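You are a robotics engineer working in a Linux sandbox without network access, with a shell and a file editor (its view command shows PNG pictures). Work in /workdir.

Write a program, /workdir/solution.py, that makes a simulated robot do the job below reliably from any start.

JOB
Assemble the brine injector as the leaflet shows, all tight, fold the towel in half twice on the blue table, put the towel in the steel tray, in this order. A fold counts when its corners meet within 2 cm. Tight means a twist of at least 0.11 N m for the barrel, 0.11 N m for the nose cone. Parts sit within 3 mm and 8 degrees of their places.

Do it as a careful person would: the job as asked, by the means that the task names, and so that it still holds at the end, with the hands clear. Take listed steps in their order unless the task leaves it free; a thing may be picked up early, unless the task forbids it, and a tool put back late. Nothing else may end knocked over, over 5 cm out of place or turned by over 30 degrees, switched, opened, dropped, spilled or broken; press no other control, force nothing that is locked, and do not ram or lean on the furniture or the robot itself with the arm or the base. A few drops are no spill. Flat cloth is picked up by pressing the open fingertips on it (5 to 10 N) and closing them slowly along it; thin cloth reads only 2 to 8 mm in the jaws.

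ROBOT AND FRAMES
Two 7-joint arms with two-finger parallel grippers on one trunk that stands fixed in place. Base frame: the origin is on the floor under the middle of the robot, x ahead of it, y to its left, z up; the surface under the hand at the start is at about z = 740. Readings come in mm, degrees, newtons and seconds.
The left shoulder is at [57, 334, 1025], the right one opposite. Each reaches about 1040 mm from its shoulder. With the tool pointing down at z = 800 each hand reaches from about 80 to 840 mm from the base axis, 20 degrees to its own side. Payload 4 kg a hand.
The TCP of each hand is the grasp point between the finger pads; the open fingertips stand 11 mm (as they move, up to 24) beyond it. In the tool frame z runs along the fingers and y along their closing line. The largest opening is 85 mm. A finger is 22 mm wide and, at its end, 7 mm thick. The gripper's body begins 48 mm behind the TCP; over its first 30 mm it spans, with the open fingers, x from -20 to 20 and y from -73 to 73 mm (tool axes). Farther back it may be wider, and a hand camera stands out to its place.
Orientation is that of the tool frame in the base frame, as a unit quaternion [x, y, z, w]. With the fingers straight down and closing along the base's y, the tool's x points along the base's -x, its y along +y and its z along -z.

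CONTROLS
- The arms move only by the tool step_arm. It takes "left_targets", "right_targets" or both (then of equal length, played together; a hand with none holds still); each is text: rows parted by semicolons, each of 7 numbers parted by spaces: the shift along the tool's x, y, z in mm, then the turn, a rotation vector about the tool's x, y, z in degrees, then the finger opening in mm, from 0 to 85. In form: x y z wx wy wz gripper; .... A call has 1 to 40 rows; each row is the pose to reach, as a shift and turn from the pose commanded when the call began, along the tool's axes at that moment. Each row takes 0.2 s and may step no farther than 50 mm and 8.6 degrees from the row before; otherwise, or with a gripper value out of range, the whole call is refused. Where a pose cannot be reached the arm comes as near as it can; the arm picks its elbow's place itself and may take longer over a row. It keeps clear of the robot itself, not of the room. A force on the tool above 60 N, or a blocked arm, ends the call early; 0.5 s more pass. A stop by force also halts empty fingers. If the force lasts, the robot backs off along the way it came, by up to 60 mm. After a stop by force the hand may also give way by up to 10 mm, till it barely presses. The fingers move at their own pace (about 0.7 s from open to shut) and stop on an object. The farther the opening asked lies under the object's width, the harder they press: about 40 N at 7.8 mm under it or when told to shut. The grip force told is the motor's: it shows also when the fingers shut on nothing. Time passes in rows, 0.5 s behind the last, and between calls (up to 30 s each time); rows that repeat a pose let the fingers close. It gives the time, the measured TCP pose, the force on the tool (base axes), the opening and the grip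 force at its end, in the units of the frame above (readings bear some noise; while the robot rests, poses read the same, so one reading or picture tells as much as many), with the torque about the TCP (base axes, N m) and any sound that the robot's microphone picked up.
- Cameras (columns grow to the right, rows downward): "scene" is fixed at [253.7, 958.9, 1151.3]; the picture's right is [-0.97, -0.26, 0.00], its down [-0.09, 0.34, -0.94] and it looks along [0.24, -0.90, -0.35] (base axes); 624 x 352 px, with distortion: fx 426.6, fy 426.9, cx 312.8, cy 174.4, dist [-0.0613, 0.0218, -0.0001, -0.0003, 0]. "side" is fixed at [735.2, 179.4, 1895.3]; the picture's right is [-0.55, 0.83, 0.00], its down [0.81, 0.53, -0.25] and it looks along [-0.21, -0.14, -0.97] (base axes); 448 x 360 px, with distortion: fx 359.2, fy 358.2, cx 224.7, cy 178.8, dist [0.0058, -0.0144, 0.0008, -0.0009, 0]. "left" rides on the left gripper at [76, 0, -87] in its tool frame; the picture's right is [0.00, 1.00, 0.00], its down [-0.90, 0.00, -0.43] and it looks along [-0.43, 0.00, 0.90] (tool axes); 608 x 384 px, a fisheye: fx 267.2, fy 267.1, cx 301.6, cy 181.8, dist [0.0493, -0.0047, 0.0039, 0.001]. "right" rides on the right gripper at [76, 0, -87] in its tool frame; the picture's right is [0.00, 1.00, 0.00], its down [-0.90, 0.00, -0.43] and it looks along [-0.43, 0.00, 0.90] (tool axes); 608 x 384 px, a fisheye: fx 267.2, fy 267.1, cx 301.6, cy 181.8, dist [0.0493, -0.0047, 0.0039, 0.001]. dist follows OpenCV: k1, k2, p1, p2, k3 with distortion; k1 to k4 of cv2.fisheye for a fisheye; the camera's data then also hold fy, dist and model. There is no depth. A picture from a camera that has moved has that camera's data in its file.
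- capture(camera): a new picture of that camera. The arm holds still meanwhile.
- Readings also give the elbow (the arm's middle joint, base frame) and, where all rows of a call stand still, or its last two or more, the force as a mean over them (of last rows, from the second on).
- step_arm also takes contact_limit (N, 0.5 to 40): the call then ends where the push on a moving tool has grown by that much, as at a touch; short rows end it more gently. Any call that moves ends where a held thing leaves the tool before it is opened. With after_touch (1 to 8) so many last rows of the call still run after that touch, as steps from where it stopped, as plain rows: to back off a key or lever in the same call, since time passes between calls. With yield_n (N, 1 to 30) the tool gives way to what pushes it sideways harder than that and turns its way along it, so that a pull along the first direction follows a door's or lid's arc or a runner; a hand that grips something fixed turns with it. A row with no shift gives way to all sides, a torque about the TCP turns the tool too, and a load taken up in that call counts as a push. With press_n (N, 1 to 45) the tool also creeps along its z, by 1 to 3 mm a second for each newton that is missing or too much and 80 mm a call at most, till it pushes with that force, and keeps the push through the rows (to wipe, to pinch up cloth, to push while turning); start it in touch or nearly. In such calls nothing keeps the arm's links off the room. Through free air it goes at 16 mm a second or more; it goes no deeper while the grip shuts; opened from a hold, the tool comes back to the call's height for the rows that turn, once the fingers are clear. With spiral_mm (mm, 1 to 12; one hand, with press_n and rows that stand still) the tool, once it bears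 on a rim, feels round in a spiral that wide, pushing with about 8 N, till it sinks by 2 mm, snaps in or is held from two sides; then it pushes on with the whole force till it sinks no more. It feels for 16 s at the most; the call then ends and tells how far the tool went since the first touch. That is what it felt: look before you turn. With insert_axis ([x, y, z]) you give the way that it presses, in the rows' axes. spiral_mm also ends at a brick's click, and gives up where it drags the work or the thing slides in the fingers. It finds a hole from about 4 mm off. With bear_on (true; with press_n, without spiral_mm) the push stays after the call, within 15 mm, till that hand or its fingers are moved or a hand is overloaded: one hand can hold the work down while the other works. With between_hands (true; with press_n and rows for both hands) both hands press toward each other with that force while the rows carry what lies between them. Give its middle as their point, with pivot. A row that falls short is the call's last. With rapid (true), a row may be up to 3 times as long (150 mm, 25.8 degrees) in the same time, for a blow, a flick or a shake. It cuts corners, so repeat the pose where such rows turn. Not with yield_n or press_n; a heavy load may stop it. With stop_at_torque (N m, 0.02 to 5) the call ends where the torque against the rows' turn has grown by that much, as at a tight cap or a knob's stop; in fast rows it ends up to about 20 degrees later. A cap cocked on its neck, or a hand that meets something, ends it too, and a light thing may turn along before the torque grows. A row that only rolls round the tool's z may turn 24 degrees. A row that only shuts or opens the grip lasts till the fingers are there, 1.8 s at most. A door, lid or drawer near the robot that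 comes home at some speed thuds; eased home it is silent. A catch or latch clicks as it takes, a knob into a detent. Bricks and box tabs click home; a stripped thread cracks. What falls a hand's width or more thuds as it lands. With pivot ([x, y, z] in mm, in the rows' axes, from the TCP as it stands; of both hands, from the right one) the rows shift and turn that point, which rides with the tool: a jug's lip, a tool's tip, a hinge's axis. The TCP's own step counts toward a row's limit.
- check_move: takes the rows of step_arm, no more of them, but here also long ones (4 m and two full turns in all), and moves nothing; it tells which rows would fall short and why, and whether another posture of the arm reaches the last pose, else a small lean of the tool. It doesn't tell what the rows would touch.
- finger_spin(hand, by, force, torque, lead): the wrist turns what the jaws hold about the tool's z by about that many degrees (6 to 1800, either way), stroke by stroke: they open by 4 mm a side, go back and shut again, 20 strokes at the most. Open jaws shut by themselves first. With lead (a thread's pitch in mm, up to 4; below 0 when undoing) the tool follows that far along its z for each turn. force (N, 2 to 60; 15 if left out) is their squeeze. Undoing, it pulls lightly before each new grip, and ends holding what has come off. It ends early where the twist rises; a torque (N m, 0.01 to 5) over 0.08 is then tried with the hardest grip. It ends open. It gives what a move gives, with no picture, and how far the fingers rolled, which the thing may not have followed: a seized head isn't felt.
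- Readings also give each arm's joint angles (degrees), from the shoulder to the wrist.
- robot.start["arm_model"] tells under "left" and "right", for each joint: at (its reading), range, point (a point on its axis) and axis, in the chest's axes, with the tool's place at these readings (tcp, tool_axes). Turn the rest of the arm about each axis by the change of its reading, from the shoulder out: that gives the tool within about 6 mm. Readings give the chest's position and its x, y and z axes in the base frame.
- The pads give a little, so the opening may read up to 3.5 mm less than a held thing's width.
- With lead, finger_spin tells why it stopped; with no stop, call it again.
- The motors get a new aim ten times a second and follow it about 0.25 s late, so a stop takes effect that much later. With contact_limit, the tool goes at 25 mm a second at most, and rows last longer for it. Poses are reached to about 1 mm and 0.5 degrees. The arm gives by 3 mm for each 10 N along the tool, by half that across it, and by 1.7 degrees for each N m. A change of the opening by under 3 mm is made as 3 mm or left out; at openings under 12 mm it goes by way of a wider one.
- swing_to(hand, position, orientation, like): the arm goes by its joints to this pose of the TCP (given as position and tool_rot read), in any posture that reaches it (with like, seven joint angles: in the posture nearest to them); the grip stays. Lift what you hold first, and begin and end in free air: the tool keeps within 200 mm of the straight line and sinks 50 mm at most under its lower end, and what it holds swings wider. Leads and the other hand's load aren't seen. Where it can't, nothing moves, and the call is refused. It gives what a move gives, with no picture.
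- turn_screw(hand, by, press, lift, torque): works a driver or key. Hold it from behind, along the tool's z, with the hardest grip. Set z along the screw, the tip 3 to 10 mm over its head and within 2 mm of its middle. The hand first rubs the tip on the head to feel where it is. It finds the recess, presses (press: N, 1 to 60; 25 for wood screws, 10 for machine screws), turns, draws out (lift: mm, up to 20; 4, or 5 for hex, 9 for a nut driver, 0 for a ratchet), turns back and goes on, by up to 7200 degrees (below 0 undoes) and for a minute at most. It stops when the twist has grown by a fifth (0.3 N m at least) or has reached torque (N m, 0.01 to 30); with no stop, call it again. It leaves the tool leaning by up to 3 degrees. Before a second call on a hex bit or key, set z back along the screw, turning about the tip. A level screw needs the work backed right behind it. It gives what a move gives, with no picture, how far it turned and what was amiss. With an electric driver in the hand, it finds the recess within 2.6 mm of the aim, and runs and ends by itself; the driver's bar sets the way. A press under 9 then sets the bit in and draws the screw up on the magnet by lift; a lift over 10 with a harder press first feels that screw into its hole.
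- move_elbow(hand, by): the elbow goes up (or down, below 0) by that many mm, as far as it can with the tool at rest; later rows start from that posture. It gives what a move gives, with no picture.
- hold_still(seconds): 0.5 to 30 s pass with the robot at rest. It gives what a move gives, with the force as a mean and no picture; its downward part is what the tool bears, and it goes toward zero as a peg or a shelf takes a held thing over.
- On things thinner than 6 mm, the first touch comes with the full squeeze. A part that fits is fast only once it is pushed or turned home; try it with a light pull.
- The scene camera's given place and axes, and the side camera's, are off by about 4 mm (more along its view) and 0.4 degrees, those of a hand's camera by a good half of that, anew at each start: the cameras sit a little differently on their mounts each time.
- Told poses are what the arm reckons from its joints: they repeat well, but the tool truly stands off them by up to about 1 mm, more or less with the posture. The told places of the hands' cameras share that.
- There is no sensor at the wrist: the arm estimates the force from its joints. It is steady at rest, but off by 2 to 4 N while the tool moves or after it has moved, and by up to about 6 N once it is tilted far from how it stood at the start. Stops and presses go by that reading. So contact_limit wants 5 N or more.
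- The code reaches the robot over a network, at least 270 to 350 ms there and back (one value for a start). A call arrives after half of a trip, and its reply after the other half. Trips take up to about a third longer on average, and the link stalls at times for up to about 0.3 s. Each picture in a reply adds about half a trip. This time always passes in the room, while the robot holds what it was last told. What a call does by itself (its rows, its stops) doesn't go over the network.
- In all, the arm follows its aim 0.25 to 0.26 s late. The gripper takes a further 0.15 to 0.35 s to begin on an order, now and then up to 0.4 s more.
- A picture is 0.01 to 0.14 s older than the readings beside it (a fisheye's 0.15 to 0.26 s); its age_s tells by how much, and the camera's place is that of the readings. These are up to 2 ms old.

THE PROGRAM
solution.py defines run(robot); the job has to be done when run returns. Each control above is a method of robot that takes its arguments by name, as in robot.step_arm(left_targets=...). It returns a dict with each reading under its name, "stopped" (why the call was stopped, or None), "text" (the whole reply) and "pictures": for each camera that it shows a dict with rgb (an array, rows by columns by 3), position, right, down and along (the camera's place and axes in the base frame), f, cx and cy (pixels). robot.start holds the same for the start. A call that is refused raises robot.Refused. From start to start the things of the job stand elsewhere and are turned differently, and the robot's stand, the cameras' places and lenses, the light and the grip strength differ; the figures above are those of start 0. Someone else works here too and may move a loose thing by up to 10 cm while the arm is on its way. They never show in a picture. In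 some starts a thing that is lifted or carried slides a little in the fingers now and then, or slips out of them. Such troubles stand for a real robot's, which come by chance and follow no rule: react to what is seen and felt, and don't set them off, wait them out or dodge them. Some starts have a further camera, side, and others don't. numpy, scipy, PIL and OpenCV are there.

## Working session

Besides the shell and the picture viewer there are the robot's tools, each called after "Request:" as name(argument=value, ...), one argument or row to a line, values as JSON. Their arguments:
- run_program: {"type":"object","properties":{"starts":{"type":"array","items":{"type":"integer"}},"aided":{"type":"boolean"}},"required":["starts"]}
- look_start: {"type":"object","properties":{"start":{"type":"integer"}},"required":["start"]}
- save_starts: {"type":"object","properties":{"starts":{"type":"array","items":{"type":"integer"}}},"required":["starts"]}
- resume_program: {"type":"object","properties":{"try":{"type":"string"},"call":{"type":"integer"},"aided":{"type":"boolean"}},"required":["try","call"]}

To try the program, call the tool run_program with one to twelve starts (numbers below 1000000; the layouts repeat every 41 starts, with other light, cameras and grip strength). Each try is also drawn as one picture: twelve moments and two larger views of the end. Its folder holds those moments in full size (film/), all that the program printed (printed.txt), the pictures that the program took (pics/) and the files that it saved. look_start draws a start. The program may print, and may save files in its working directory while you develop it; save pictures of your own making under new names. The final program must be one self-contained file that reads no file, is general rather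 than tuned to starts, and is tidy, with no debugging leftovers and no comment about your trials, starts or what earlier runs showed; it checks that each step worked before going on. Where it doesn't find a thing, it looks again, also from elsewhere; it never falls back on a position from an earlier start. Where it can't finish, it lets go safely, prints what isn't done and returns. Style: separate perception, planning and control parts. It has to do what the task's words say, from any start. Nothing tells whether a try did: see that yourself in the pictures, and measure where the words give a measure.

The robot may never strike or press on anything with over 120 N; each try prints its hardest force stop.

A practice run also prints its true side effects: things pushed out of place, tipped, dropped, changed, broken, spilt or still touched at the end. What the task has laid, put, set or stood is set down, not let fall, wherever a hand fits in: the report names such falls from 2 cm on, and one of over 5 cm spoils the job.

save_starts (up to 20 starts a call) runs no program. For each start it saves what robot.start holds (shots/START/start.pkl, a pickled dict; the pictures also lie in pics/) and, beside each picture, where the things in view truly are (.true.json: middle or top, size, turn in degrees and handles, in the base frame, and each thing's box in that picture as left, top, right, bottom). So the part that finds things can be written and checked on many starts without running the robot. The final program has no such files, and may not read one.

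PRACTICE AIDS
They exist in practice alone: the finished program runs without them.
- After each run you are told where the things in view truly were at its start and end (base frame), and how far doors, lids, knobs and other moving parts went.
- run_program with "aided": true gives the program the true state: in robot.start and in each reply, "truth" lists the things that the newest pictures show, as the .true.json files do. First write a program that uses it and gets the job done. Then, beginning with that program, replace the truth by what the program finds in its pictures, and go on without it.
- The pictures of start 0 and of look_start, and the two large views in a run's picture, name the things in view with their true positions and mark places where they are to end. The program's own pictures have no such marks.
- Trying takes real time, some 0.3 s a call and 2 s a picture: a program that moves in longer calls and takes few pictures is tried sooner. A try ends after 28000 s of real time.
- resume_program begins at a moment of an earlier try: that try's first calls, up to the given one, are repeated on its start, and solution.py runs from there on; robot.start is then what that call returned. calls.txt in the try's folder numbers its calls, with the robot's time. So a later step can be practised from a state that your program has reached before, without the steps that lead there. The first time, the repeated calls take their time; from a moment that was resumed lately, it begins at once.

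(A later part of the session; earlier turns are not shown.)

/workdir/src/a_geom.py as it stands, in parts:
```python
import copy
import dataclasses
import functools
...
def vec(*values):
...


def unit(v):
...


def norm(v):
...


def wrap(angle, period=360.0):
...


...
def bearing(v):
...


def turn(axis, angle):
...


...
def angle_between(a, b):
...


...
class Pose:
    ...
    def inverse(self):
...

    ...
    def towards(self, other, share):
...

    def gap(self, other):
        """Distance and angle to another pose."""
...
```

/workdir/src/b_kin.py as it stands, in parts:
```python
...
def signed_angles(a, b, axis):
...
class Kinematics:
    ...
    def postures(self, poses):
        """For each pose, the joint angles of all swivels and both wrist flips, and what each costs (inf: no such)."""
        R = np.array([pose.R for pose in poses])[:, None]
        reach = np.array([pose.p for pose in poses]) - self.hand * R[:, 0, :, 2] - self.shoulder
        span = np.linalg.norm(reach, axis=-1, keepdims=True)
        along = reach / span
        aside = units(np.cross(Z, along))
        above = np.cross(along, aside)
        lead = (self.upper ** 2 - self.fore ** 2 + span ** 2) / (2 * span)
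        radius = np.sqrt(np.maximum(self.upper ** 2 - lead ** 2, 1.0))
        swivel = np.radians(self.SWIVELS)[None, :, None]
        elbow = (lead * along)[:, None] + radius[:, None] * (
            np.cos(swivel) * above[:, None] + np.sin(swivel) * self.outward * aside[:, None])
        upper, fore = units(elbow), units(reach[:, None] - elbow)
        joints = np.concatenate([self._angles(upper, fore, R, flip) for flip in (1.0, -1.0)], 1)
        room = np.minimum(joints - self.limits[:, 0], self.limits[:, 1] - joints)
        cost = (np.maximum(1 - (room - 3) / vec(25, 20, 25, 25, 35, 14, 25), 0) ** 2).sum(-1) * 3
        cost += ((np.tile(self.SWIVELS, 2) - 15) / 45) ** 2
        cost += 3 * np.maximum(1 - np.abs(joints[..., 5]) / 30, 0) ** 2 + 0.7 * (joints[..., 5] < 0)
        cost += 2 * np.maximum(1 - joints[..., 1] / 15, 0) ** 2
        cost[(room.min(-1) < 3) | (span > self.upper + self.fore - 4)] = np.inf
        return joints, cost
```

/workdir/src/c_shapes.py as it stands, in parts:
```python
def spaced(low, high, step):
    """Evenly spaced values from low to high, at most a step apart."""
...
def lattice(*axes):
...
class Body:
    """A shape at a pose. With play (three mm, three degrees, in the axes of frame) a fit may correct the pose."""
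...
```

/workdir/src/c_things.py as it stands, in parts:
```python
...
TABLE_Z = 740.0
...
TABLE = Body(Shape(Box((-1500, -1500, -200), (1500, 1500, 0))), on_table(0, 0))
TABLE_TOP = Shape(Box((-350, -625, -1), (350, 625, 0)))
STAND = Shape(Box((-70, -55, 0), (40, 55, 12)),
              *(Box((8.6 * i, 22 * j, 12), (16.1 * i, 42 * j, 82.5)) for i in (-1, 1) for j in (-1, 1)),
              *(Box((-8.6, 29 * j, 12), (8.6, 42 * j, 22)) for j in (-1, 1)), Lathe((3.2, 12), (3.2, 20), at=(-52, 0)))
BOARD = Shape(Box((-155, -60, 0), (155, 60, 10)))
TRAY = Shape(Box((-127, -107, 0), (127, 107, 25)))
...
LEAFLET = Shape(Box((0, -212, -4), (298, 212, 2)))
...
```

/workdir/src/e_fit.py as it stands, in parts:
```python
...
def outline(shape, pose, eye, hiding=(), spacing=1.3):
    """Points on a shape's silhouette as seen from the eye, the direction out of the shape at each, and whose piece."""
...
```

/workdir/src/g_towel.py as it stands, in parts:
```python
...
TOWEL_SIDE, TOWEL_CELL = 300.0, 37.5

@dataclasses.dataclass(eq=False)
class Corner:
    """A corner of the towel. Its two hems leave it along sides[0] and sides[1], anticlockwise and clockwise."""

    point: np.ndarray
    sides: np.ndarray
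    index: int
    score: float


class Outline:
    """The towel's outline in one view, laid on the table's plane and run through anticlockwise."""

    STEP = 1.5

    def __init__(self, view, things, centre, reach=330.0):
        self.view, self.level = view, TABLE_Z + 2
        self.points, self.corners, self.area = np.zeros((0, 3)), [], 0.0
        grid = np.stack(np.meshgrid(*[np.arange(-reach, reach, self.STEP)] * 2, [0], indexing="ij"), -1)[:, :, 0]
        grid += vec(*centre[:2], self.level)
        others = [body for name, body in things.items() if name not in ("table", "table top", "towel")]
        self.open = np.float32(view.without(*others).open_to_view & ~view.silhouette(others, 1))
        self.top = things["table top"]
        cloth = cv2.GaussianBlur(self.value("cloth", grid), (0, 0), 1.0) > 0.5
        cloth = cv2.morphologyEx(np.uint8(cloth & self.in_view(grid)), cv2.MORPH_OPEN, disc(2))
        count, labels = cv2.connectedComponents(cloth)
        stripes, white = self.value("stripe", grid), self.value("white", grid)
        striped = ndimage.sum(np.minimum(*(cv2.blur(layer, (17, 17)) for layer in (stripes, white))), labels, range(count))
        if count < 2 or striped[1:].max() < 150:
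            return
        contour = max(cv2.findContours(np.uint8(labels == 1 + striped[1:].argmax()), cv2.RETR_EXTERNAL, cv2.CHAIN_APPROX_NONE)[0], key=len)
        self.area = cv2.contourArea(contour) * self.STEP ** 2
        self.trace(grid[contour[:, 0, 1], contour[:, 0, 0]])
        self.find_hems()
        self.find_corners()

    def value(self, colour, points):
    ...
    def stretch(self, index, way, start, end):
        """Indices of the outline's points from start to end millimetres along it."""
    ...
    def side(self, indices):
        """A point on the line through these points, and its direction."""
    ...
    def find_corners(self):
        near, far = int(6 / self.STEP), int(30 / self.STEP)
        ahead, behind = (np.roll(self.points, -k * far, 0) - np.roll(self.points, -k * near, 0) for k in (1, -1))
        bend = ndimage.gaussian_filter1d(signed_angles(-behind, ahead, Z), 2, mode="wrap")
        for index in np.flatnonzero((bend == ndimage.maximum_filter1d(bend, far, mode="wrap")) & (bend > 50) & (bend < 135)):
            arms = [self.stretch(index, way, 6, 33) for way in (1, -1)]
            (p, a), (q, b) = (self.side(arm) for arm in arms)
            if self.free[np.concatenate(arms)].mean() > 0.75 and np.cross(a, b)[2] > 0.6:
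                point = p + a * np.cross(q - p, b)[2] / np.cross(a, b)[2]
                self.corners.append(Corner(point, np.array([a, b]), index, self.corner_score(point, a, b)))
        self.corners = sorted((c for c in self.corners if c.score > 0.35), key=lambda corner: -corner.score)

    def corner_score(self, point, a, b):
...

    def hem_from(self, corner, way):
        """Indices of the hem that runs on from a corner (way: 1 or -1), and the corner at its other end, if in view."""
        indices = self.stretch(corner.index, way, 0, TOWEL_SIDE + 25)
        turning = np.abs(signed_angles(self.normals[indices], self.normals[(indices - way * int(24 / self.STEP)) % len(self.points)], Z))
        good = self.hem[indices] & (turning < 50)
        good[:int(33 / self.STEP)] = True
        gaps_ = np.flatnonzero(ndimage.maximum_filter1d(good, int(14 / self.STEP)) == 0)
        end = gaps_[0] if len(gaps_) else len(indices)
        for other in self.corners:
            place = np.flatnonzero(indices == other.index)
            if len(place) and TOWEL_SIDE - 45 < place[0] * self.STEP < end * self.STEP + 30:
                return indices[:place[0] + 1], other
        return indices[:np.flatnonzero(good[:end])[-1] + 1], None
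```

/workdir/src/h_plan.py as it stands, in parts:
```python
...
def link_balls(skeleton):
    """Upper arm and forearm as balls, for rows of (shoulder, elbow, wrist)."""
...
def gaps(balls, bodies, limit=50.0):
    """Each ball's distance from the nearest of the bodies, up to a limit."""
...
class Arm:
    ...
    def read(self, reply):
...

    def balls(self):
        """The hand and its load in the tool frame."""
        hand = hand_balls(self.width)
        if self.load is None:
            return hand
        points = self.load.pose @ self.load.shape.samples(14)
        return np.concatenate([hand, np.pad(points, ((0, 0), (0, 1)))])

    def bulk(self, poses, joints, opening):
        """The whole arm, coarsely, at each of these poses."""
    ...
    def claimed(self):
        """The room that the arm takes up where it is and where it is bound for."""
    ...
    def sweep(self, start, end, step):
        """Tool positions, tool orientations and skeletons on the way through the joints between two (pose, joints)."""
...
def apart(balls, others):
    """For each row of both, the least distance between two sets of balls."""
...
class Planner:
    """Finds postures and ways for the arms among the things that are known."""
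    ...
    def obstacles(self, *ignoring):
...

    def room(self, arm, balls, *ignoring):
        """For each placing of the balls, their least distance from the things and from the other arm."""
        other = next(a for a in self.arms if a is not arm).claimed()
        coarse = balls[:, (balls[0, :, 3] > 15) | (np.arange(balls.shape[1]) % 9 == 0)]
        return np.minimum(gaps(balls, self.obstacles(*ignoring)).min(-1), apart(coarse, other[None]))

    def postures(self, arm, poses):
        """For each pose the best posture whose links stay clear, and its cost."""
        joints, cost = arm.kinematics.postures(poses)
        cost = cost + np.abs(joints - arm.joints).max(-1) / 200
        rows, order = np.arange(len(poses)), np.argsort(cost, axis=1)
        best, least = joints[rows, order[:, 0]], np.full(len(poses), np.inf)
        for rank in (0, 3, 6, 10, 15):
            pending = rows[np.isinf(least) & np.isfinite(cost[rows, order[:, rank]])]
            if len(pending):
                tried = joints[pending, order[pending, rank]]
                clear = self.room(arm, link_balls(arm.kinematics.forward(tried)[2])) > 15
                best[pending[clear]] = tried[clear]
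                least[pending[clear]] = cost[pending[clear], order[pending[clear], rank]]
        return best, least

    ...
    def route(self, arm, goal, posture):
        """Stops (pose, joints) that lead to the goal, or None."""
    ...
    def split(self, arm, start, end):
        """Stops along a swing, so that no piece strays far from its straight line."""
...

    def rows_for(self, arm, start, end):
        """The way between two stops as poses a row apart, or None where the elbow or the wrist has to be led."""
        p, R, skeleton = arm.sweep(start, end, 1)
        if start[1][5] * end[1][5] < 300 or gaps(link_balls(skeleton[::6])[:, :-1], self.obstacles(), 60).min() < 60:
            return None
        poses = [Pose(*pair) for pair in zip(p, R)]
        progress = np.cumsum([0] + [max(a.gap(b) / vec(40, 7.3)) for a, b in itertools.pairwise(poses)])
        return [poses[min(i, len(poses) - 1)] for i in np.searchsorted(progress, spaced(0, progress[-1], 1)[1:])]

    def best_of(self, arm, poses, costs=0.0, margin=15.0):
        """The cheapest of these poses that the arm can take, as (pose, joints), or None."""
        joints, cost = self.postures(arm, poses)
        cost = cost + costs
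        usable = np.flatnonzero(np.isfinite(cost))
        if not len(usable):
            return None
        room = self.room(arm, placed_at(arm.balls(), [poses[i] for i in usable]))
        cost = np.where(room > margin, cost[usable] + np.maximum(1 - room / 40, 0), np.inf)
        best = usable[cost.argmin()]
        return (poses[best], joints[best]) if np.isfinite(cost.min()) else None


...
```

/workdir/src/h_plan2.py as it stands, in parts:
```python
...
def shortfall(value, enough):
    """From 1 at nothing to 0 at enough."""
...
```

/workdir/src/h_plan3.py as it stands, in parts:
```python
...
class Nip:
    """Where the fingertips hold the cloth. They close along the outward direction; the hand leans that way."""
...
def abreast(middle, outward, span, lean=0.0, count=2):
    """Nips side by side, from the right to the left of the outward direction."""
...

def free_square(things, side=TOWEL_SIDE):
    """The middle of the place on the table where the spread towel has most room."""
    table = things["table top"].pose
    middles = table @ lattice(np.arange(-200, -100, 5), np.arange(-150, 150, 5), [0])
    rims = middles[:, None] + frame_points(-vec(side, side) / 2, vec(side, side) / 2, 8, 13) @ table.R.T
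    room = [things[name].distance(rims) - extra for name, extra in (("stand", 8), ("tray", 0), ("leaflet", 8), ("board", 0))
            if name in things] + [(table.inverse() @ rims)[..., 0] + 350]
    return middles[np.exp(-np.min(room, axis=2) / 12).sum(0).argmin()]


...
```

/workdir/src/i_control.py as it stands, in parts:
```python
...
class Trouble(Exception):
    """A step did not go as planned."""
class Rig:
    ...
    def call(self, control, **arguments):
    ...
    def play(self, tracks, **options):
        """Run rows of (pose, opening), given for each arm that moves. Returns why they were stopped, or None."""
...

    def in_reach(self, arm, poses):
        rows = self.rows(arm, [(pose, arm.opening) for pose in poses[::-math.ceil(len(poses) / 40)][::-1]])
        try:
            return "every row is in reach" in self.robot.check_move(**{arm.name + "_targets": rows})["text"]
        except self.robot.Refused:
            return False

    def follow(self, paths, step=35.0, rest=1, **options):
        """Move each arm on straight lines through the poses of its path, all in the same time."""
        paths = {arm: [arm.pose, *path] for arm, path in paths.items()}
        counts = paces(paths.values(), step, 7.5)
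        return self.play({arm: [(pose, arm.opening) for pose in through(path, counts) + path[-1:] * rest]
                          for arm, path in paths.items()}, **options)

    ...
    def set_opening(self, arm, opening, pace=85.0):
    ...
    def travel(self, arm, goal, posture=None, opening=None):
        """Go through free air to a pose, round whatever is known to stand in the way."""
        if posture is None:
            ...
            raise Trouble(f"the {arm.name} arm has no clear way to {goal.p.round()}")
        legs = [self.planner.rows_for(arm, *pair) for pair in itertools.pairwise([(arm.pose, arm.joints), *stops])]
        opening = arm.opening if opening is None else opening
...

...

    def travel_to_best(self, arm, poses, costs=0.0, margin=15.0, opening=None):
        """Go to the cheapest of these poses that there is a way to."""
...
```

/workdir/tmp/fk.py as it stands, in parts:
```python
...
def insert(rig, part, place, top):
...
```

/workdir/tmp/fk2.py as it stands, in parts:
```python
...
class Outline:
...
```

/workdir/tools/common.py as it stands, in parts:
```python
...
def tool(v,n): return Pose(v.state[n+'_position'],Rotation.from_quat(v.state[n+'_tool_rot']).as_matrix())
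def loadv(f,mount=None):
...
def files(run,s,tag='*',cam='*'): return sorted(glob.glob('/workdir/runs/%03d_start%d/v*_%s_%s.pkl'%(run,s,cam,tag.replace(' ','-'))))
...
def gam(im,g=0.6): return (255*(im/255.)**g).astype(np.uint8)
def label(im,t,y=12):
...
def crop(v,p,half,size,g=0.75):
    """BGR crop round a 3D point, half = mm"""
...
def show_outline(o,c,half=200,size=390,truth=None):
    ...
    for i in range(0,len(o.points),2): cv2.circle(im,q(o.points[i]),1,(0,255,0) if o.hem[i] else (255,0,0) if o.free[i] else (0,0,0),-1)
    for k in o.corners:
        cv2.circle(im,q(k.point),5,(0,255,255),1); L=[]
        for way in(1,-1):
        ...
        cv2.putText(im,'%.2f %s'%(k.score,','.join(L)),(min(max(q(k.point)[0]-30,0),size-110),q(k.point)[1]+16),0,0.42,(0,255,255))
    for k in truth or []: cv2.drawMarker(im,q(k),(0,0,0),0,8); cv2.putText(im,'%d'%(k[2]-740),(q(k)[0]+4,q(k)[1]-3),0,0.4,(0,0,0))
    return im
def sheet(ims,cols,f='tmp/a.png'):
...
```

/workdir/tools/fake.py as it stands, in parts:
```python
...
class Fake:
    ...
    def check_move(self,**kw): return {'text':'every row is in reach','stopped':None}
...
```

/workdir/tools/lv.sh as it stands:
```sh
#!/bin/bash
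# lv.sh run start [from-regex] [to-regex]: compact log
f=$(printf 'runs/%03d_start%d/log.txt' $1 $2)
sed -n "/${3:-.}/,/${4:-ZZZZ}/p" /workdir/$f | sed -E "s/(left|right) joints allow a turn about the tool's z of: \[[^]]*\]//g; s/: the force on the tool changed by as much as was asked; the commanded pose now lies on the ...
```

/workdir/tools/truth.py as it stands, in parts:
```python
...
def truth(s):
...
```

```bash
cd /workdir; rm -f tmp/a.png; for s in 0 1 5 7; do grep -E "REFUSED|^Trouble|Error" runs/007_start$s/log.txt | cut -c1-250; done; tools/lv.sh 7 5 | sed 's/array//g; s/np.float64//g' | cut -c1-190 | head -60
cat > tmp/t11.py <<'E'
import sys; sys.path.insert(0,'tools')
from common import *
SH={'table top':TABLE_TOP,'board':BOARD,'tray':TRAY,'leaflet':LEAFLET,'stand':STAND}
def things_of(v): return {'table':TABLE,**{n:Body(SH[n],Pose(*p)) for n,p in v.data['things'].items() if n in SH}}
if __name__=='__main__':
    run=int(sys.argv[1]); ims=[]
    for s in map(int,sys.argv[3:]):
        for f in files(run,s,sys.argv[2]):
            v=loadv(f); c=np.array(v.truth['towel']['centre']); o=Outline(v,things_of(v),c)
            ims.append(label(show_outline(o,c,220,312,truth=v.truth['towel']['own_corners']),'%d %s'%(s,f.split('_')[-1][:-4])))
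    sheet(ims,5)
E
python tmp/t11.py 7 'spread?' 5 7 10 12
```

```text
REFUSED step_arm {} row 2 steps farther than a row can; nothing moved
REFUSED step_arm {} row 2 steps farther than a row can; nothing moved
REFUSED step_arm {} row 1 steps farther than a row can; nothing moved
REFUSED step_arm {} row 1 steps farther than a row can; nothing moved
 #2 t=6.5 l [ 550.8 204.5 1065. ] F[-3.4 2.4 -2.3] w85.3 rows 24 q147 
 #3 v001_left_over.pkl
 #4 check right hand would fall short: row 26, 27, 28, 29 (row 26: joint 6, 7 at its end (1 is at the shoulder); short by 3.0 mm and 123.0 degrees; another posture of the arm reaches the las
 #5 swing_to t=17.9 r [ 550.9 -295.2 1065. ] F[ 0.9 -0.5 0.2] w85.3 q185 dq 2
 #6 v002_right_over.pkl
START 5 40 28
place [ 432.6 -110.8 740. ]
 #8 t=27.0 l [ 389.3 158.6 1029.4] F[-1.2 1.7 0.7] w60.3 rows 6 q16 
 #10 t=29.5 r [ 429. -170.5 1061.4] F[-1. -0.5 0.6] w85.3 rows 6 q11 
 #11 v003_right_spread0.pkl
LOOK spread0 area 0.36 [([362.0, -77.0], 0.86, 4), ([488.0, -77.0], 0.41, 38), ([355.0, -261.0], 0.4, 142), ([547.0, -225.0], 0.38, 45)] own [[486, -116, 3], [555, -183, 16], [480, -217, 56]
runs [184, 127]
PLAN spread0 1.4s optcost 1.8 [('left', (3.5), ([388.1, -96.6, 766.3]), ([ 0.1, 1. , -0.2]), ([-0. , -0.2, -1. ]), ([297.6, -23.2, 833.1])), ('right', (4.4), ([ 386.5, -235.4, 766.3]), ([-0.
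 #12 swing_to t=33.7 r [ 401.5 -182. 1111.9] F[-1.1 0.8 0. ] w85.3 q23 dq 6
 #13 swing_to t=38.8 r [ 570.6 17.1 1146.3] F[0.6 0.7 0.2] w85.3 q79 dq 0
 #14 swing_to t=43.7 r [ 386.2 -234.9 835.9] F[-0.6 -0.3 -1.1] w85.3 q77 dq 2
 #15 t=45.6 r [ 386.6 -235.2 836.2] F[-0.6 -0.2 -0.8] w40.3 rows 1 q0 
 #16 swing_to t=48.5 l [ 389.5 159. 1194.7] F[-2.6 -1.3 -3.3] w60.3 q30 dq 1
 #17 swing_to t=54.0 l [ 487.6 -161.8 1453.1] F[-5.4 0.8 2.6] w60.3 q88 dq 2
 #18 swing_to t=57.3 l [ 548.3 -73.4 1287.3] F[-3. 2.2 0.3] w60.3 q44 dq 2
 #19 swing_to t=60.6 l [ 292.8 27.1 1096.5] F[-1.4 0.6 0.7] w60.3 q43 dq 3
 #20 swing_to t=63.4 l [387.9 -97. 836. ] F[-1.9 0.6 -1.7] w60.3 q38 dq 2
 #21 t=65.0 l [388. -96.8 836.4] F[-1.4 0.1 -2.2] w40.3 rows 1 q0 
 #22 v004_left_spread0-pre.pkl
 #23 v005_right_spread0-pre.pkl
 #24 t=68.1 l [387.6 -96.2 775.3] F[-3.4 2. -2.2] w40.3 r [ 386.2 -235.6 776.6] F[ 0.4 -1.3 1.1] w40.3 rows 5 q8 
 #25 t=75.8 l [ 388.7 -101.5 767.3] F[-3.3 -0.1 6.6] w2.3 r [ 386.4 -237.4 767.3] F[ 0.7 -0.4 7.4] w2.9 {'press_n': 7} rows 16 q1 
 #26 t=77.8 l [387.7 -95.8 810.8] F[-3. 0.6 -1.3] w2.3 r [ 386.6 -236.1 813.6] F[ 0.1 -0.5 -0.6] w2.9 rows 6 q7 
WIDTHS spread0 [2.3, 2.9]
 #27 v006_left_spread0-held.pkl
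 #28 v007_right_spread0-held.pkl
 #29 t=83.5 l [ 596.2 -35.8 1070.6] F[-4.5 2.1 -2.7] w2.3 r [ 596.8 -174.5 1069.8] F[-2. -1.2 -0.9] w2.9 rows 18 q38 
 #30 v008_left_spread0-mid.pkl
MID own [[615, -30, 67], [649, -146, 21], [630, -240, 191], [606, -23, 291]] open 0.12 top 328.0 {}
 #32 t=89.9 l [311.1 -35.1 781.8] F[-1.6 1.3 -1.3] w2.3 r [ 311.8 -173.4 781.1] F[-0.5 -1.8 0. ] w2.9 rows 22 q87 
 #33 v009_left_spread0-end.pkl
 #34 v010_right_spread0-end.pkl
END [2.3, 2.9] own [[523, -24, 19], [604, -125, 1], [369, -298, 1], [314, -22, 2]] open 0.54 top 38.0 {}
 #35 t=93.0 l [311.3 -35.3 782.1] F[-1.1 2. -0.7] w40.3 r [ 312. -173.2 781.3] F[-0.5 -1.9 -0.1] w40.0 rows 2 q2 
 #36 t=95.2 l [297.7 -22.2 833.6] F[-1.4 0.7 -1.9] w40.3 r [ 297.9 -159.5 833. ] F[-1.3 -2. -2.2] w39.5 rows 6 q18 
 #37 swing_to t=97.6 r [ 298.3 -159.6 882.9] F[-0.2 -2.6 -1.2] w39.5 q11 dq 1
 #38 swing_to t=102.4 r [ 514.2 -45.2 1073.5] F[0.5 1.2 0.2] w39.5 q72 dq 3
 #39 swing_to t=107.2 r [ 352.5 -440.6 1030.1] F[0.2 0.8 0.3] w39.5 q76 dq 10
 #40 t=108.9 r [ 352.5 -440.7 1030.2] F[0.2 0.6 0.4] w59.5 rows 1 q0 
 #41 swing_to t=113.0 l [ 302.3 -105.8 1034.5] F[-2.4 0.5 -0.3] w40.3 q59 dq 1
 #42 swing_to t=117.1 l [ 352.6 219.7 1030.3] F[ 0.9 0.9 -0.8] w40.3 q60 dq 4
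 #43 t=118.8 l [ 352.6 219.4 1030.4] F[ 0.9 0.8 -0.8] w60.3 rows 1 q0 
REFUSED {} row 1 steps farther than a row can; nothing moved
FAIL Traceback (most recent call last):
 File "solution.py", line 1873, in run
 o, own = look_down(rig, place if attempt else vec(*TRUTH['towel']['centre'][:2], 740), 'spread%d' % attempt)
 ~~~~~~~~~^^^^^^^^^^^^^^^^^^^^^^^^^^^^^^^^^^^^^^^^^^^^^^^^^^^^^^^^^^^^^^^^^^^^^^^^^^^^^^^^^^^^^^^^^^
 File "solution.py", line 1832, in look_down
 rig.travel_to_best(R, [viewpoint(place, 420, down(yaw, pitch), 13) for yaw, pitch in C], np.([abs(p + 10) / 10 + abs(wrap(y, 90)) / 45 for y, p in C]), opening=85)
 ~~~~~~~~~~~~~~~~~~^^^^^^^^^^^^^^^^^^^^^^^^^^^^^^^^^^^^^^^^^^^^^^^^^^^^^^^^^^^^^^^^^^^^^^^^^^^^^^^^^^^^^^^^^^^^^^^^^^^^^^^^^^^^^^^^^^^^^^^^^^^^^^^^^^^^^^^^^^^^^^^^^^^^^^
 File "solution.py", line 1743, in travel_to_best
 return self.travel(arm, *best, opening)
 ~~~~~~~~~~~^^^^^^^^^^^^^^^^^^^^^
 File "solution.py", line 1721, in travel
 self.expect_free(arm, self.play({arm: [(pose, opening) for pose in [*sum(legs, []), goal]]}))
```

View /workdir/tmp/a.png

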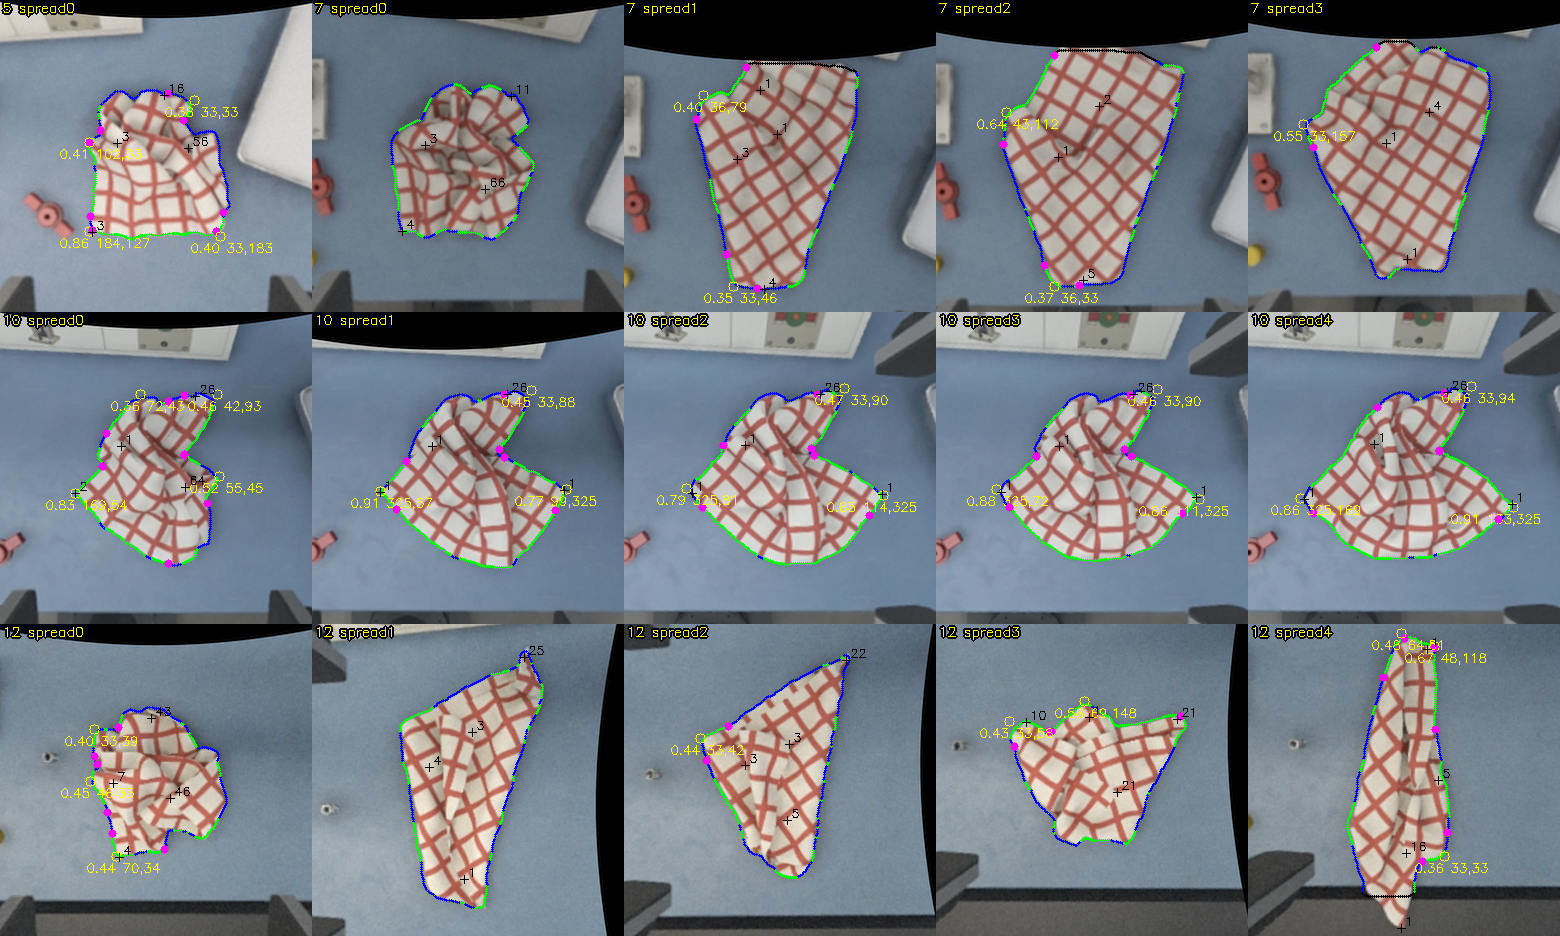

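```bash
cd /workdir; rm -f tmp/a.png; python - <<'E'
import sys; sys.path.insert(0,'tools')
from common import *
ims=[]
for s,tag in ((5,'spread0'),(7,'spread0'),(7,'spread1'),(12,'spread0'),(10,'spread1')):
    for k in ('pre','held','mid','end'):
        for f in files(7,s,tag+'-'+k):
            v=loadv(f); T=tool(v,v.cam)
            ims.append(label(crop(v,T@vec(0,0,70 if k=='pre' else 28),75,310),'%d %s %s'%(s,v.cam,f.split('_')[-1][:-4])))
sheet(ims[:25],5)
E
```

```text
(no output)
```

View /workdir/tmp/a.png

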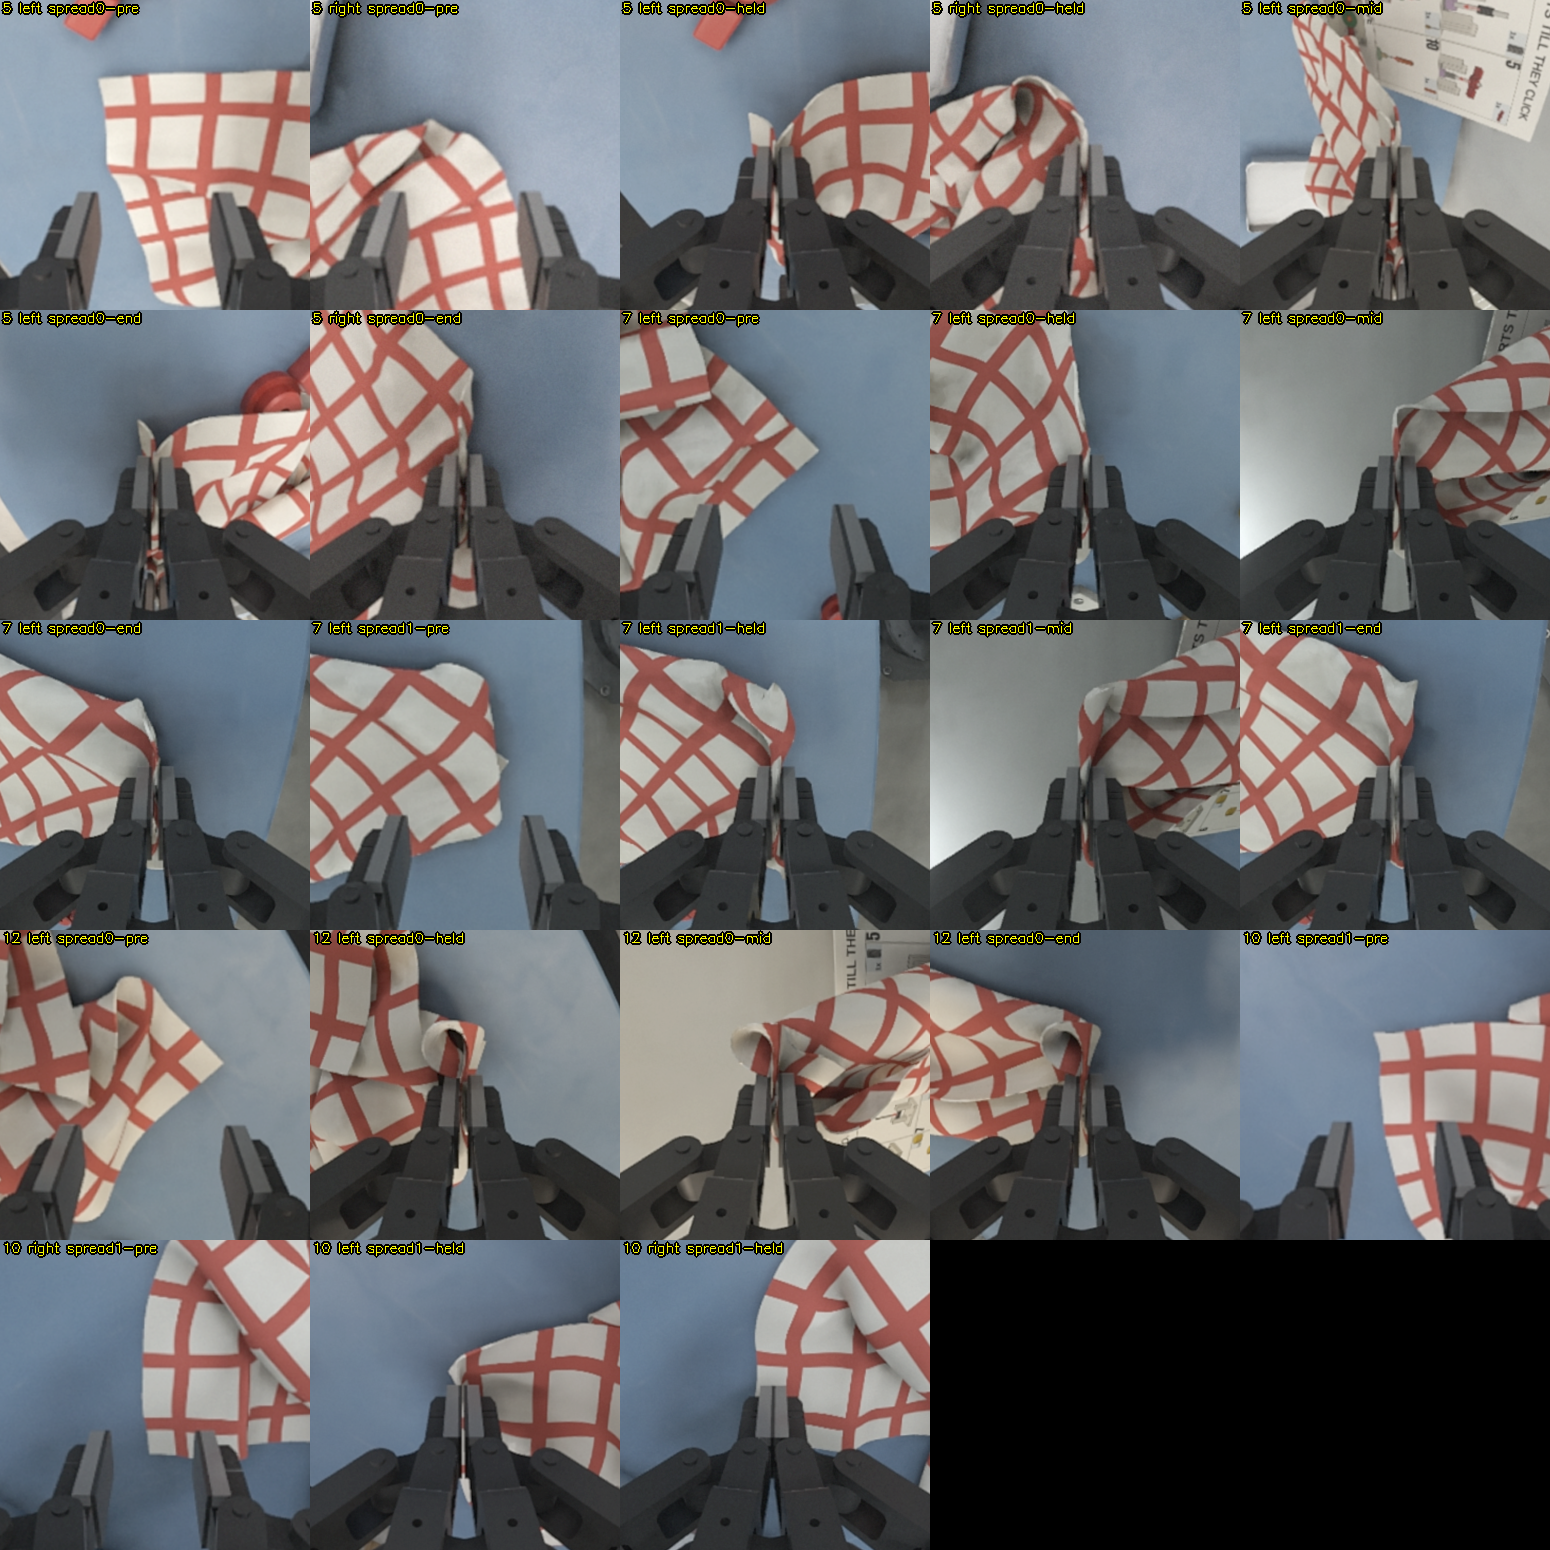

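```bash
cd /workdir; rm -f tmp/a.png; ls runs/007_start5/film runs/007_start5/pics/*scene.png; python - <<'E'
import sys,glob; sys.path.insert(0,'tools')
from common import *
fs=sorted(glob.glob('runs/007_start5/film/*'))
ims=[cv2.imread(f) for f in fs[-2:]]+[cv2.imread(f) for f in sorted(glob.glob('runs/007_start5/pics/*scene.png'))[-1:]]+[gam(loadv(f).rgb,0.8)[:,:,::-1] for f in files(7,5,'spread0-end')]
sheet([cv2.resize(np.ascontiguousarray(i),(520,int(520*i.shape[0]/i.shape[1])))[:292] if i.shape[0]/i.shape[1]>0.56 else cv2.resize(i,(520,292)) for i in ims],3)
E
```

```text
runs/007_start5/pics/000_scene.png
runs/007_start5/pics/042_scene.png

runs/007_start5/film:
00_0s.png
01_18s.png
02_25s.png
03_39s.png
04_54s.png
05_61s.png
06_76s.png
07_84s.png
08_90s.png
09_102s.png
10_109s.png
11_120s.png
```

View /workdir/tmp/a.png

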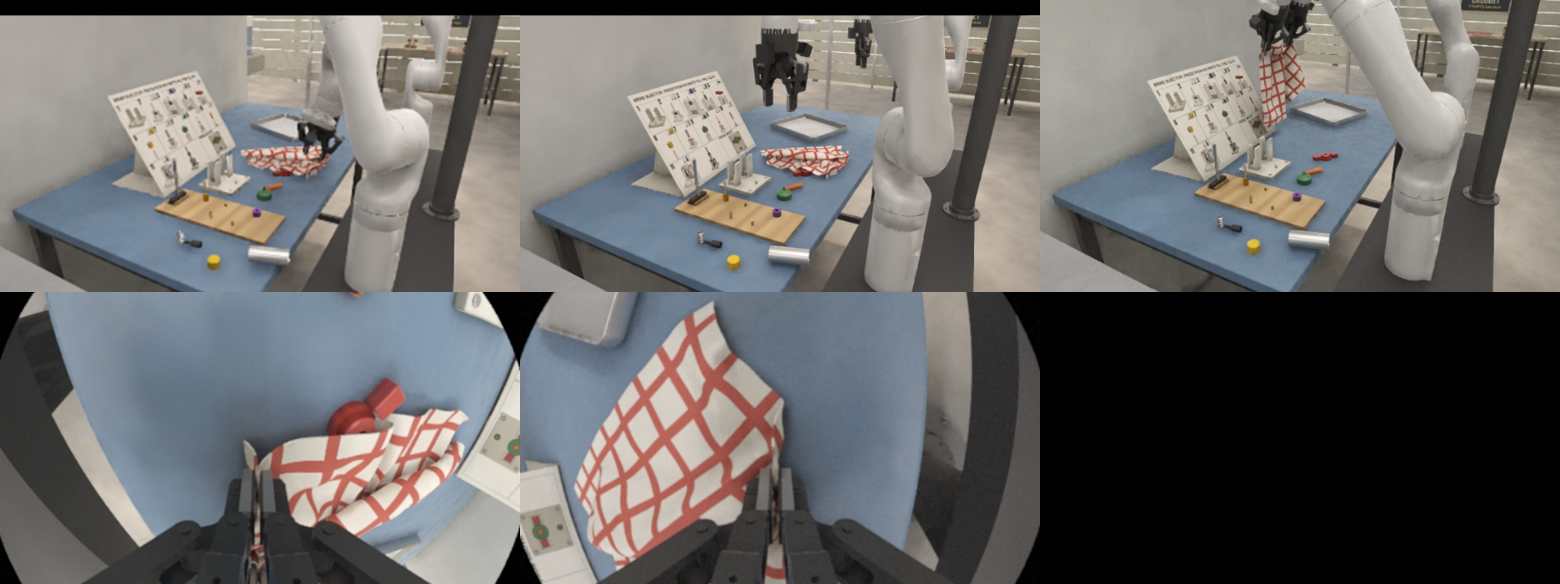

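```bash
cd /workdir
python - <<'E'
s=open('src/b_kin.py').read()
s=s.replace("+ 0.7 * (joints[..., 5] < 0)","+ 2.5 * (joints[..., 5] < 0)")
open('src/b_kin.py','w').write(s)

s=open('src/h_plan.py').read()
a=s.index('    def rows_for('); b=s.index('    def best_of(')
s=s[:a]+'''    def rows_for(self, arm, stops):
        """The way through these stops as (pose, joints) a row apart, or None where elbow or wrist have to be led."""
        rows = []
        for start, end in itertools.pairwise([(arm.pose, arm.joints), *stops]):
            p, R, skeleton = arm.sweep(start, end, 2)
            if start[1][5] * end[1][5] < 200 or gaps(link_balls(skeleton[::3])[:, :-2], self.obstacles(), 60).min() < 60:
                return None
            poses = [Pose(*pair) for pair in zip(p, R)]
            progress = np.cumsum([0] + [max(a.gap(b) / vec(47, 8.2)) + 1e-6 for a, b in itertools.pairwise(poses)])
            for place in np.interp(spaced(0, progress[-1], 1)[1:], progress, np.arange(len(poses))):
                i = min(int(place), len(poses) - 2)
                rows.append((poses[i].towards(poses[i + 1], place - i), start[1] + place / (len(poses) - 1) * (end[1] - start[1])))
        return rows

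    def rows_for_both(self, goals):
        """Rows that take both arms to their (pose, joints) at the same time, or None."""
        tracks = {}
        for arm, goal in goals.items():
            stops = Planner([arm], self.things).route(arm, *goal)
            tracks[arm] = stops and self.rows_for(arm, stops)
        if not all(tracks.values()):
            return None
        for delays in ((0, 0), (0, 5), (5, 0), (0, 12), (12, 0)):
            rows = {arm: [(arm.pose, arm.joints)] * (1 + delay) + track for delay, (arm, track) in zip(delays, tracks.items())}
            rows = {arm: track + track[-1:] * (max(map(len, rows.values())) - len(track)) for arm, track in rows.items()}
            room = apart(*(arm.bulk(*zip(*track), arm.width) for arm, track in rows.items()))
            if room.min() > min(self.MARGIN, room[0] - 3, room[-1] - 3):
                return {arm: track[1:] for arm, track in rows.items()}
        return None

'''+s[b:]
a=s.index('    def room(self'); b=s.index('    def postures(self, arm')
s=s[:a]+'''    def room(self, arm, balls, *ignoring):
        """For each placing of the balls, their least distance from the things and from the other arm."""
        coarse = balls[:, (balls[0, :, 3] > 15) | (np.arange(balls.shape[1]) % 9 == 0)]
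        return np.min([gaps(balls, self.obstacles(*ignoring)).min(-1),
                       *(apart(coarse, other.claimed()[None]) for other in self.arms if other is not arm)], axis=0)

'''+s[b:]
open('src/h_plan.py','w').write(s)

s=open('src/i_control.py').read()
a=s.index('    def in_reach('); b=s.index('    def follow(')
s=s[:a]+'''    def in_reach(self, tracks):
        targets = {arm.name + "_targets": self.rows(arm, track[::-math.ceil(len(track) / 40)][::-1]) for arm, track in tracks.items()}
        try:
            text = self.robot.check_move(**targets)["text"]
        except self.robot.Refused:
            return False
        return "every row is in reach" in text and "fall short" not in text

    def glide(self, ways, openings):
        """Run each arm through its rows of (pose, joints), if they are in reach; tells whether it was done."""
        tracks = {arm: [(pose, openings.get(arm, arm.opening)) for pose, _ in way + way[-1:]] for arm, way in ways.items()}
        if not self.in_reach(tracks):
            return False
        stopped = self.play(tracks)
        if stopped:
            raise Trouble(f"an arm was stopped on its way: {stopped}")
        return all(max(arm.pose.gap(way[-1][0])) < 5 for arm, way in ways.items())

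'''+s[b:]
a=s.index('        legs = [self.planner.rows_for'); b=s.index('    def travel_to_best')
s=s[:a]+'''        rows, opening, before = self.planner.rows_for(arm, stops), arm.opening if opening is None else opening, arm.pose
        if rows and self.glide({arm: rows}, {arm: opening}):
            return
        for pose, joints in stops if arm.pose is before else self.planner.route(arm, goal, posture) or stops[-1:]:
            if max(arm.pose.gap(pose)) > 0.3 and self.call(
                    "swing_to", hand=arm.name, position=pose.p.tolist(), like=joints.tolist(),
                    orientation=Rotation.from_matrix(pose.R).as_quat().tolist()):
                raise Trouble(f"the {arm.name} arm was stopped on its way: {self.reply['stopped']}")
        if abs(opening - arm.opening) > 2:
            self.set_opening(arm, opening)

    def travel_both(self, goals, openings):
        """Take both arms to their (pose, joints): at once where they can, else in an order that leaves each a way."""
        rows = self.planner.rows_for_both(goals)
        if rows and self.glide(rows, openings):
            return
        for first, second in itertools.permutations(self.arms):
            if self.planner.route(first, *goals[first]):
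                with first.imagined(*goals[first]):
                    possible = self.planner.route(second, *goals[second])
                if possible:
                    for arm in (first, second):
                        self.travel(arm, *goals[arm], openings.get(arm))
                    return
        raise Trouble("the arms are in each other's way")

'''+s[b:]
open('src/i_control.py','w').write(s)
s=open('src/h_plan.py').read()
s=s.replace('''    def balls(self):''','''    @contextlib.contextmanager
    def imagined(self, pose, joints):
        """Let the arm count as standing elsewhere for a while."""
        real, self.pose, self.joints = (self.pose, self.joints), pose, joints
        try:
            yield
        finally:
            self.pose, self.joints = real

    def balls(self):''')
open('src/h_plan.py','w').write(s)
s=open('src/a_geom.py').read()
s=s.replace("import copy\n","import contextlib\nimport copy\n")
open('src/a_geom.py','w').write(s)

s=open('src/h_plan3.py').read()
a=s.index('def free_square(')
s=s[:a]+'''class Floor:
    """How unwelcome the towel is at each spot of the table's front part."""

    STEP = 6.0

    def __init__(self, things):
        self.table, self.stand = things["table top"].pose, things["stand"].pose.p
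        self.spots = np.stack(np.meshgrid(*(np.arange(*ends, self.STEP) for ends in ((-480, 300), (-600, 500))), [0], indexing="ij"), -1)[:, :, 0]
        self.cost = 0.7 * shortfall(np.maximum(self.spots[..., 0] + 375, 0), 50)
        for name, weight, margin in (("stand", 6, 45), ("leaflet", 2, 40), ("tray", 1, 20), ("board", 1, 20)):
            if name in things:
                corners = self.table.inverse() @ (things[name].pose @ things[name].shape.vertices) - self.spots[0, 0]
                free = cv2.fillConvexPoly(np.ones(self.cost.shape, np.uint8), cv2.convexHull(np.int32(corners[:, 1::-1] / self.STEP)), 0)
                self.cost += weight * shortfall(self.STEP * cv2.distanceTransform(free, cv2.DIST_L2, 5), margin)
        self.home = np.zeros(3)
        self.home = self.place(X, 340, 340, 0)[0]

    def place(self, way, length, width, pull=1.0):
        """The middle of the best place for a rectangle that runs this way, and its cost."""
        offsets = lattice(*[np.arange(-42, 43) * self.STEP] * 2, [0]) @ self.table.R.T
        inside = (np.abs(offsets @ way) < length / 2) & (np.abs(offsets @ np.cross(Z, way)) < width / 2)
        cost = cv2.filter2D(self.cost, -1, np.float64(inside.reshape(85, 85)), borderType=cv2.BORDER_REPLICATE) * self.STEP ** 2 / 2500
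        cost += pull * (np.linalg.norm(self.table @ self.spots - self.home, axis=-1) / 100) ** 2
        cost[(self.spots[..., 0] > -80) | (np.abs(self.spots[..., 1]) > 200)] = np.inf
        best = np.unravel_index(cost.argmin(), cost.shape)
        return self.table @ self.spots[best], float(cost[best])


def hem_nip(outline, index, inset):
    """The nip so far inside a point of the outline."""
    _, along = outline.side(outline.stretch(index, 1, -15, 15))
    outward = np.cross(along, Z)
    return Nip(vec(*outline.points[index, :2], TABLE_Z) - inset * outward, outward)


def corner_nip(corner, hem, inset, aside):
    """The nip so far inside one of a corner's hems (0 or 1) and so far from the other."""
    outward = np.cross(corner.sides[hem], Z) * (1, -1)[hem]
    return Nip(vec(*corner.point[:2], TABLE_Z) + aside * corner.sides[hem] + inset * corner.sides[1 - hem], outward)


def hang_and_draw(nips, span, drop, way, end, lean, last_lean, slip=45.0):
    """The stages of lifting the cloth by these nips till it hangs free (by drop), then drawing it out this way to the end."""
    outward = unit(sum(nip.outward for nip in nips) if len(nips) == 1 else np.cross(nips[1].point - nips[0].point, Z))
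    middle, top = np.mean([nip.point for nip in nips], axis=0), end - (drop + slip) * way + (drop + 12) * Z
    halfway = turn(Z, wrap(bearing(way) - bearing(outward)) / 2) @ outward
    return [nips, [Nip(nip.point + 45 * Z, nip.outward) for nip in nips],
            abreast((middle + top) / 2 + 0.4 * drop * Z, halfway, span, 0, len(nips)),
            abreast(top, way, span, lean, len(nips)), abreast(top + slip * way - 20 * Z, way, span, lean, len(nips)),
            abreast(end + 10 * Z, way, span, last_lean, len(nips))]


def layings(floor, nips, span, drop, width, last_lean=0.0, cost=0.0):
    """Options for laying the cloth out anew on the table."""
    options = []
    for way in map(heading, range(0, 360, 30)):
        middle, crowding = floor.place(way, drop + 75, width)
        for lean in (0, 30, 55)[:2 + (drop > 300)]:
            stages = hang_and_draw(nips, span, drop, way, middle + way * (drop / 2 + 8), lean, last_lean)
            track = np.array([[nip.point for nip in stage] for stage in stages])
            track = np.linspace(track[:-1], track[1:], 5)
            swing = angle_between(stages[2][0].outward, way) * 2
            nearness = shortfall(np.linalg.norm((track - floor.stand)[..., :2], axis=-1).min() - 60, 80)
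            options.append((stages, cost + crowding + swing / 60 + lean / 60 + 10 * nearness))
    return options


def both_ways(nips):
    """The same nips as seen from either side."""
    return nips, [Nip(nip.point, -nip.outward) for nip in nips[::-1]]
'''
open('src/h_plan3.py','w').write(s)

s=open('src/g_towel.py').read()
a=s.index('    def hem_from(')
s=s[:a]+'''    def hems(self):
        """The stretches of the outline that are one hem each."""
        count = len(self.points)
        bent = np.abs(signed_angles(*(np.roll(self.normals, k * int(12 / self.STEP), 0) for k in (1, -1)), Z)) > 55
        good = self.hem.copy()
        for corner in self.corners:
            good[self.stretch(corner.index, 1, -35, 35)], bent[self.stretch(corner.index, 1, -30, 30)] = True, False
        bridge = int(18 / self.STEP) | 1
        good = ndimage.minimum_filter1d(ndimage.maximum_filter1d(good, bridge, mode="wrap"), bridge, mode="wrap") & ~bent
        at = {corner.index: corner for corner in self.corners}
        good[list(at)] = False
        breaks = np.flatnonzero(~good)
        return [Hem(np.arange(a, b + 1) % count, (b - a) * self.STEP, (at.get(a), at.get(b % count)))
                for a, b in zip(breaks, np.append(breaks[1:], breaks[:1] + count)) if (b - a) * self.STEP > 30]

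    def between_stripes(self, index):
        """The index nearest to this one that lies midway between two stripes that cross the hem."""
        indices = self.stretch(index, 1, -TOWEL_CELL, TOWEL_CELL)
        depths = vec(5, 8, 11, 28, 32, 36)[:, None]
        redness = self.value("stripe", self.points[indices, None] - self.normals[indices, None] * depths).mean(1)
        places = np.linspace(-1, 1, len(indices))
        phase = np.angle(-((redness - redness.mean()) * np.exp(2j * np.pi * places)).sum())
        return (index + round(phase / (2 * np.pi) * TOWEL_CELL / self.STEP)) % len(self.points)
'''
s=s.replace('''class Outline:''','''@dataclasses.dataclass(eq=False)
class Hem:
    """A stretch of an outline, and the corner or None at each end."""

    indices: np.ndarray
    length: float
    ends: tuple


class Outline:''')
s=s.replace('''        self.corners = sorted((c for c in self.corners if c.score > 0.35), key=lambda corner: -corner.score)
''','''        self.bends = sorted(self.corners, key=lambda corner: -corner.score)
        self.corners = [corner for corner in self.bends if corner.score > 0.7]
''').replace("self.points, self.corners, self.area = np.zeros((0, 3)), [], 0.0","self.points, self.bends, self.corners, self.area = np.zeros((0, 3)), [], [], 0.0")
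open('src/g_towel.py','w').write(s)
s=open('tools/common.py').read()
a=s.index("    for k in o.corners:\n"); b=s.index("    for k in truth or []")
s=s[:a]+'''    for k in o.bends:
        cv2.circle(im,q(k.point),5,(0,255,255) if k in o.corners else (128,128,128),1); cv2.putText(im,'%.2f'%k.score,(min(max(q(k.point)[0]-15,0),size-30),q(k.point)[1]+16),0,0.4,(0,255,255))
    for h in o.hems() if len(o.points) else []:
        if h.length>80:
            P=o.points[h.indices]+7*o.normals[h.indices]; cv2.polylines(im,[np.int32([q(p) for p in P])],False,(255,0,255),1); cv2.putText(im,'%d'%h.length,q(P[len(P)//2]),0,0.45,(255,0,255),1)
'''+s[b:]
open('tools/common.py','w').write(s)
E
rm -f tmp/a.png; python tmp/t11.py 7 'spread?' 5 7 10 12
```

```text
(no output)
```

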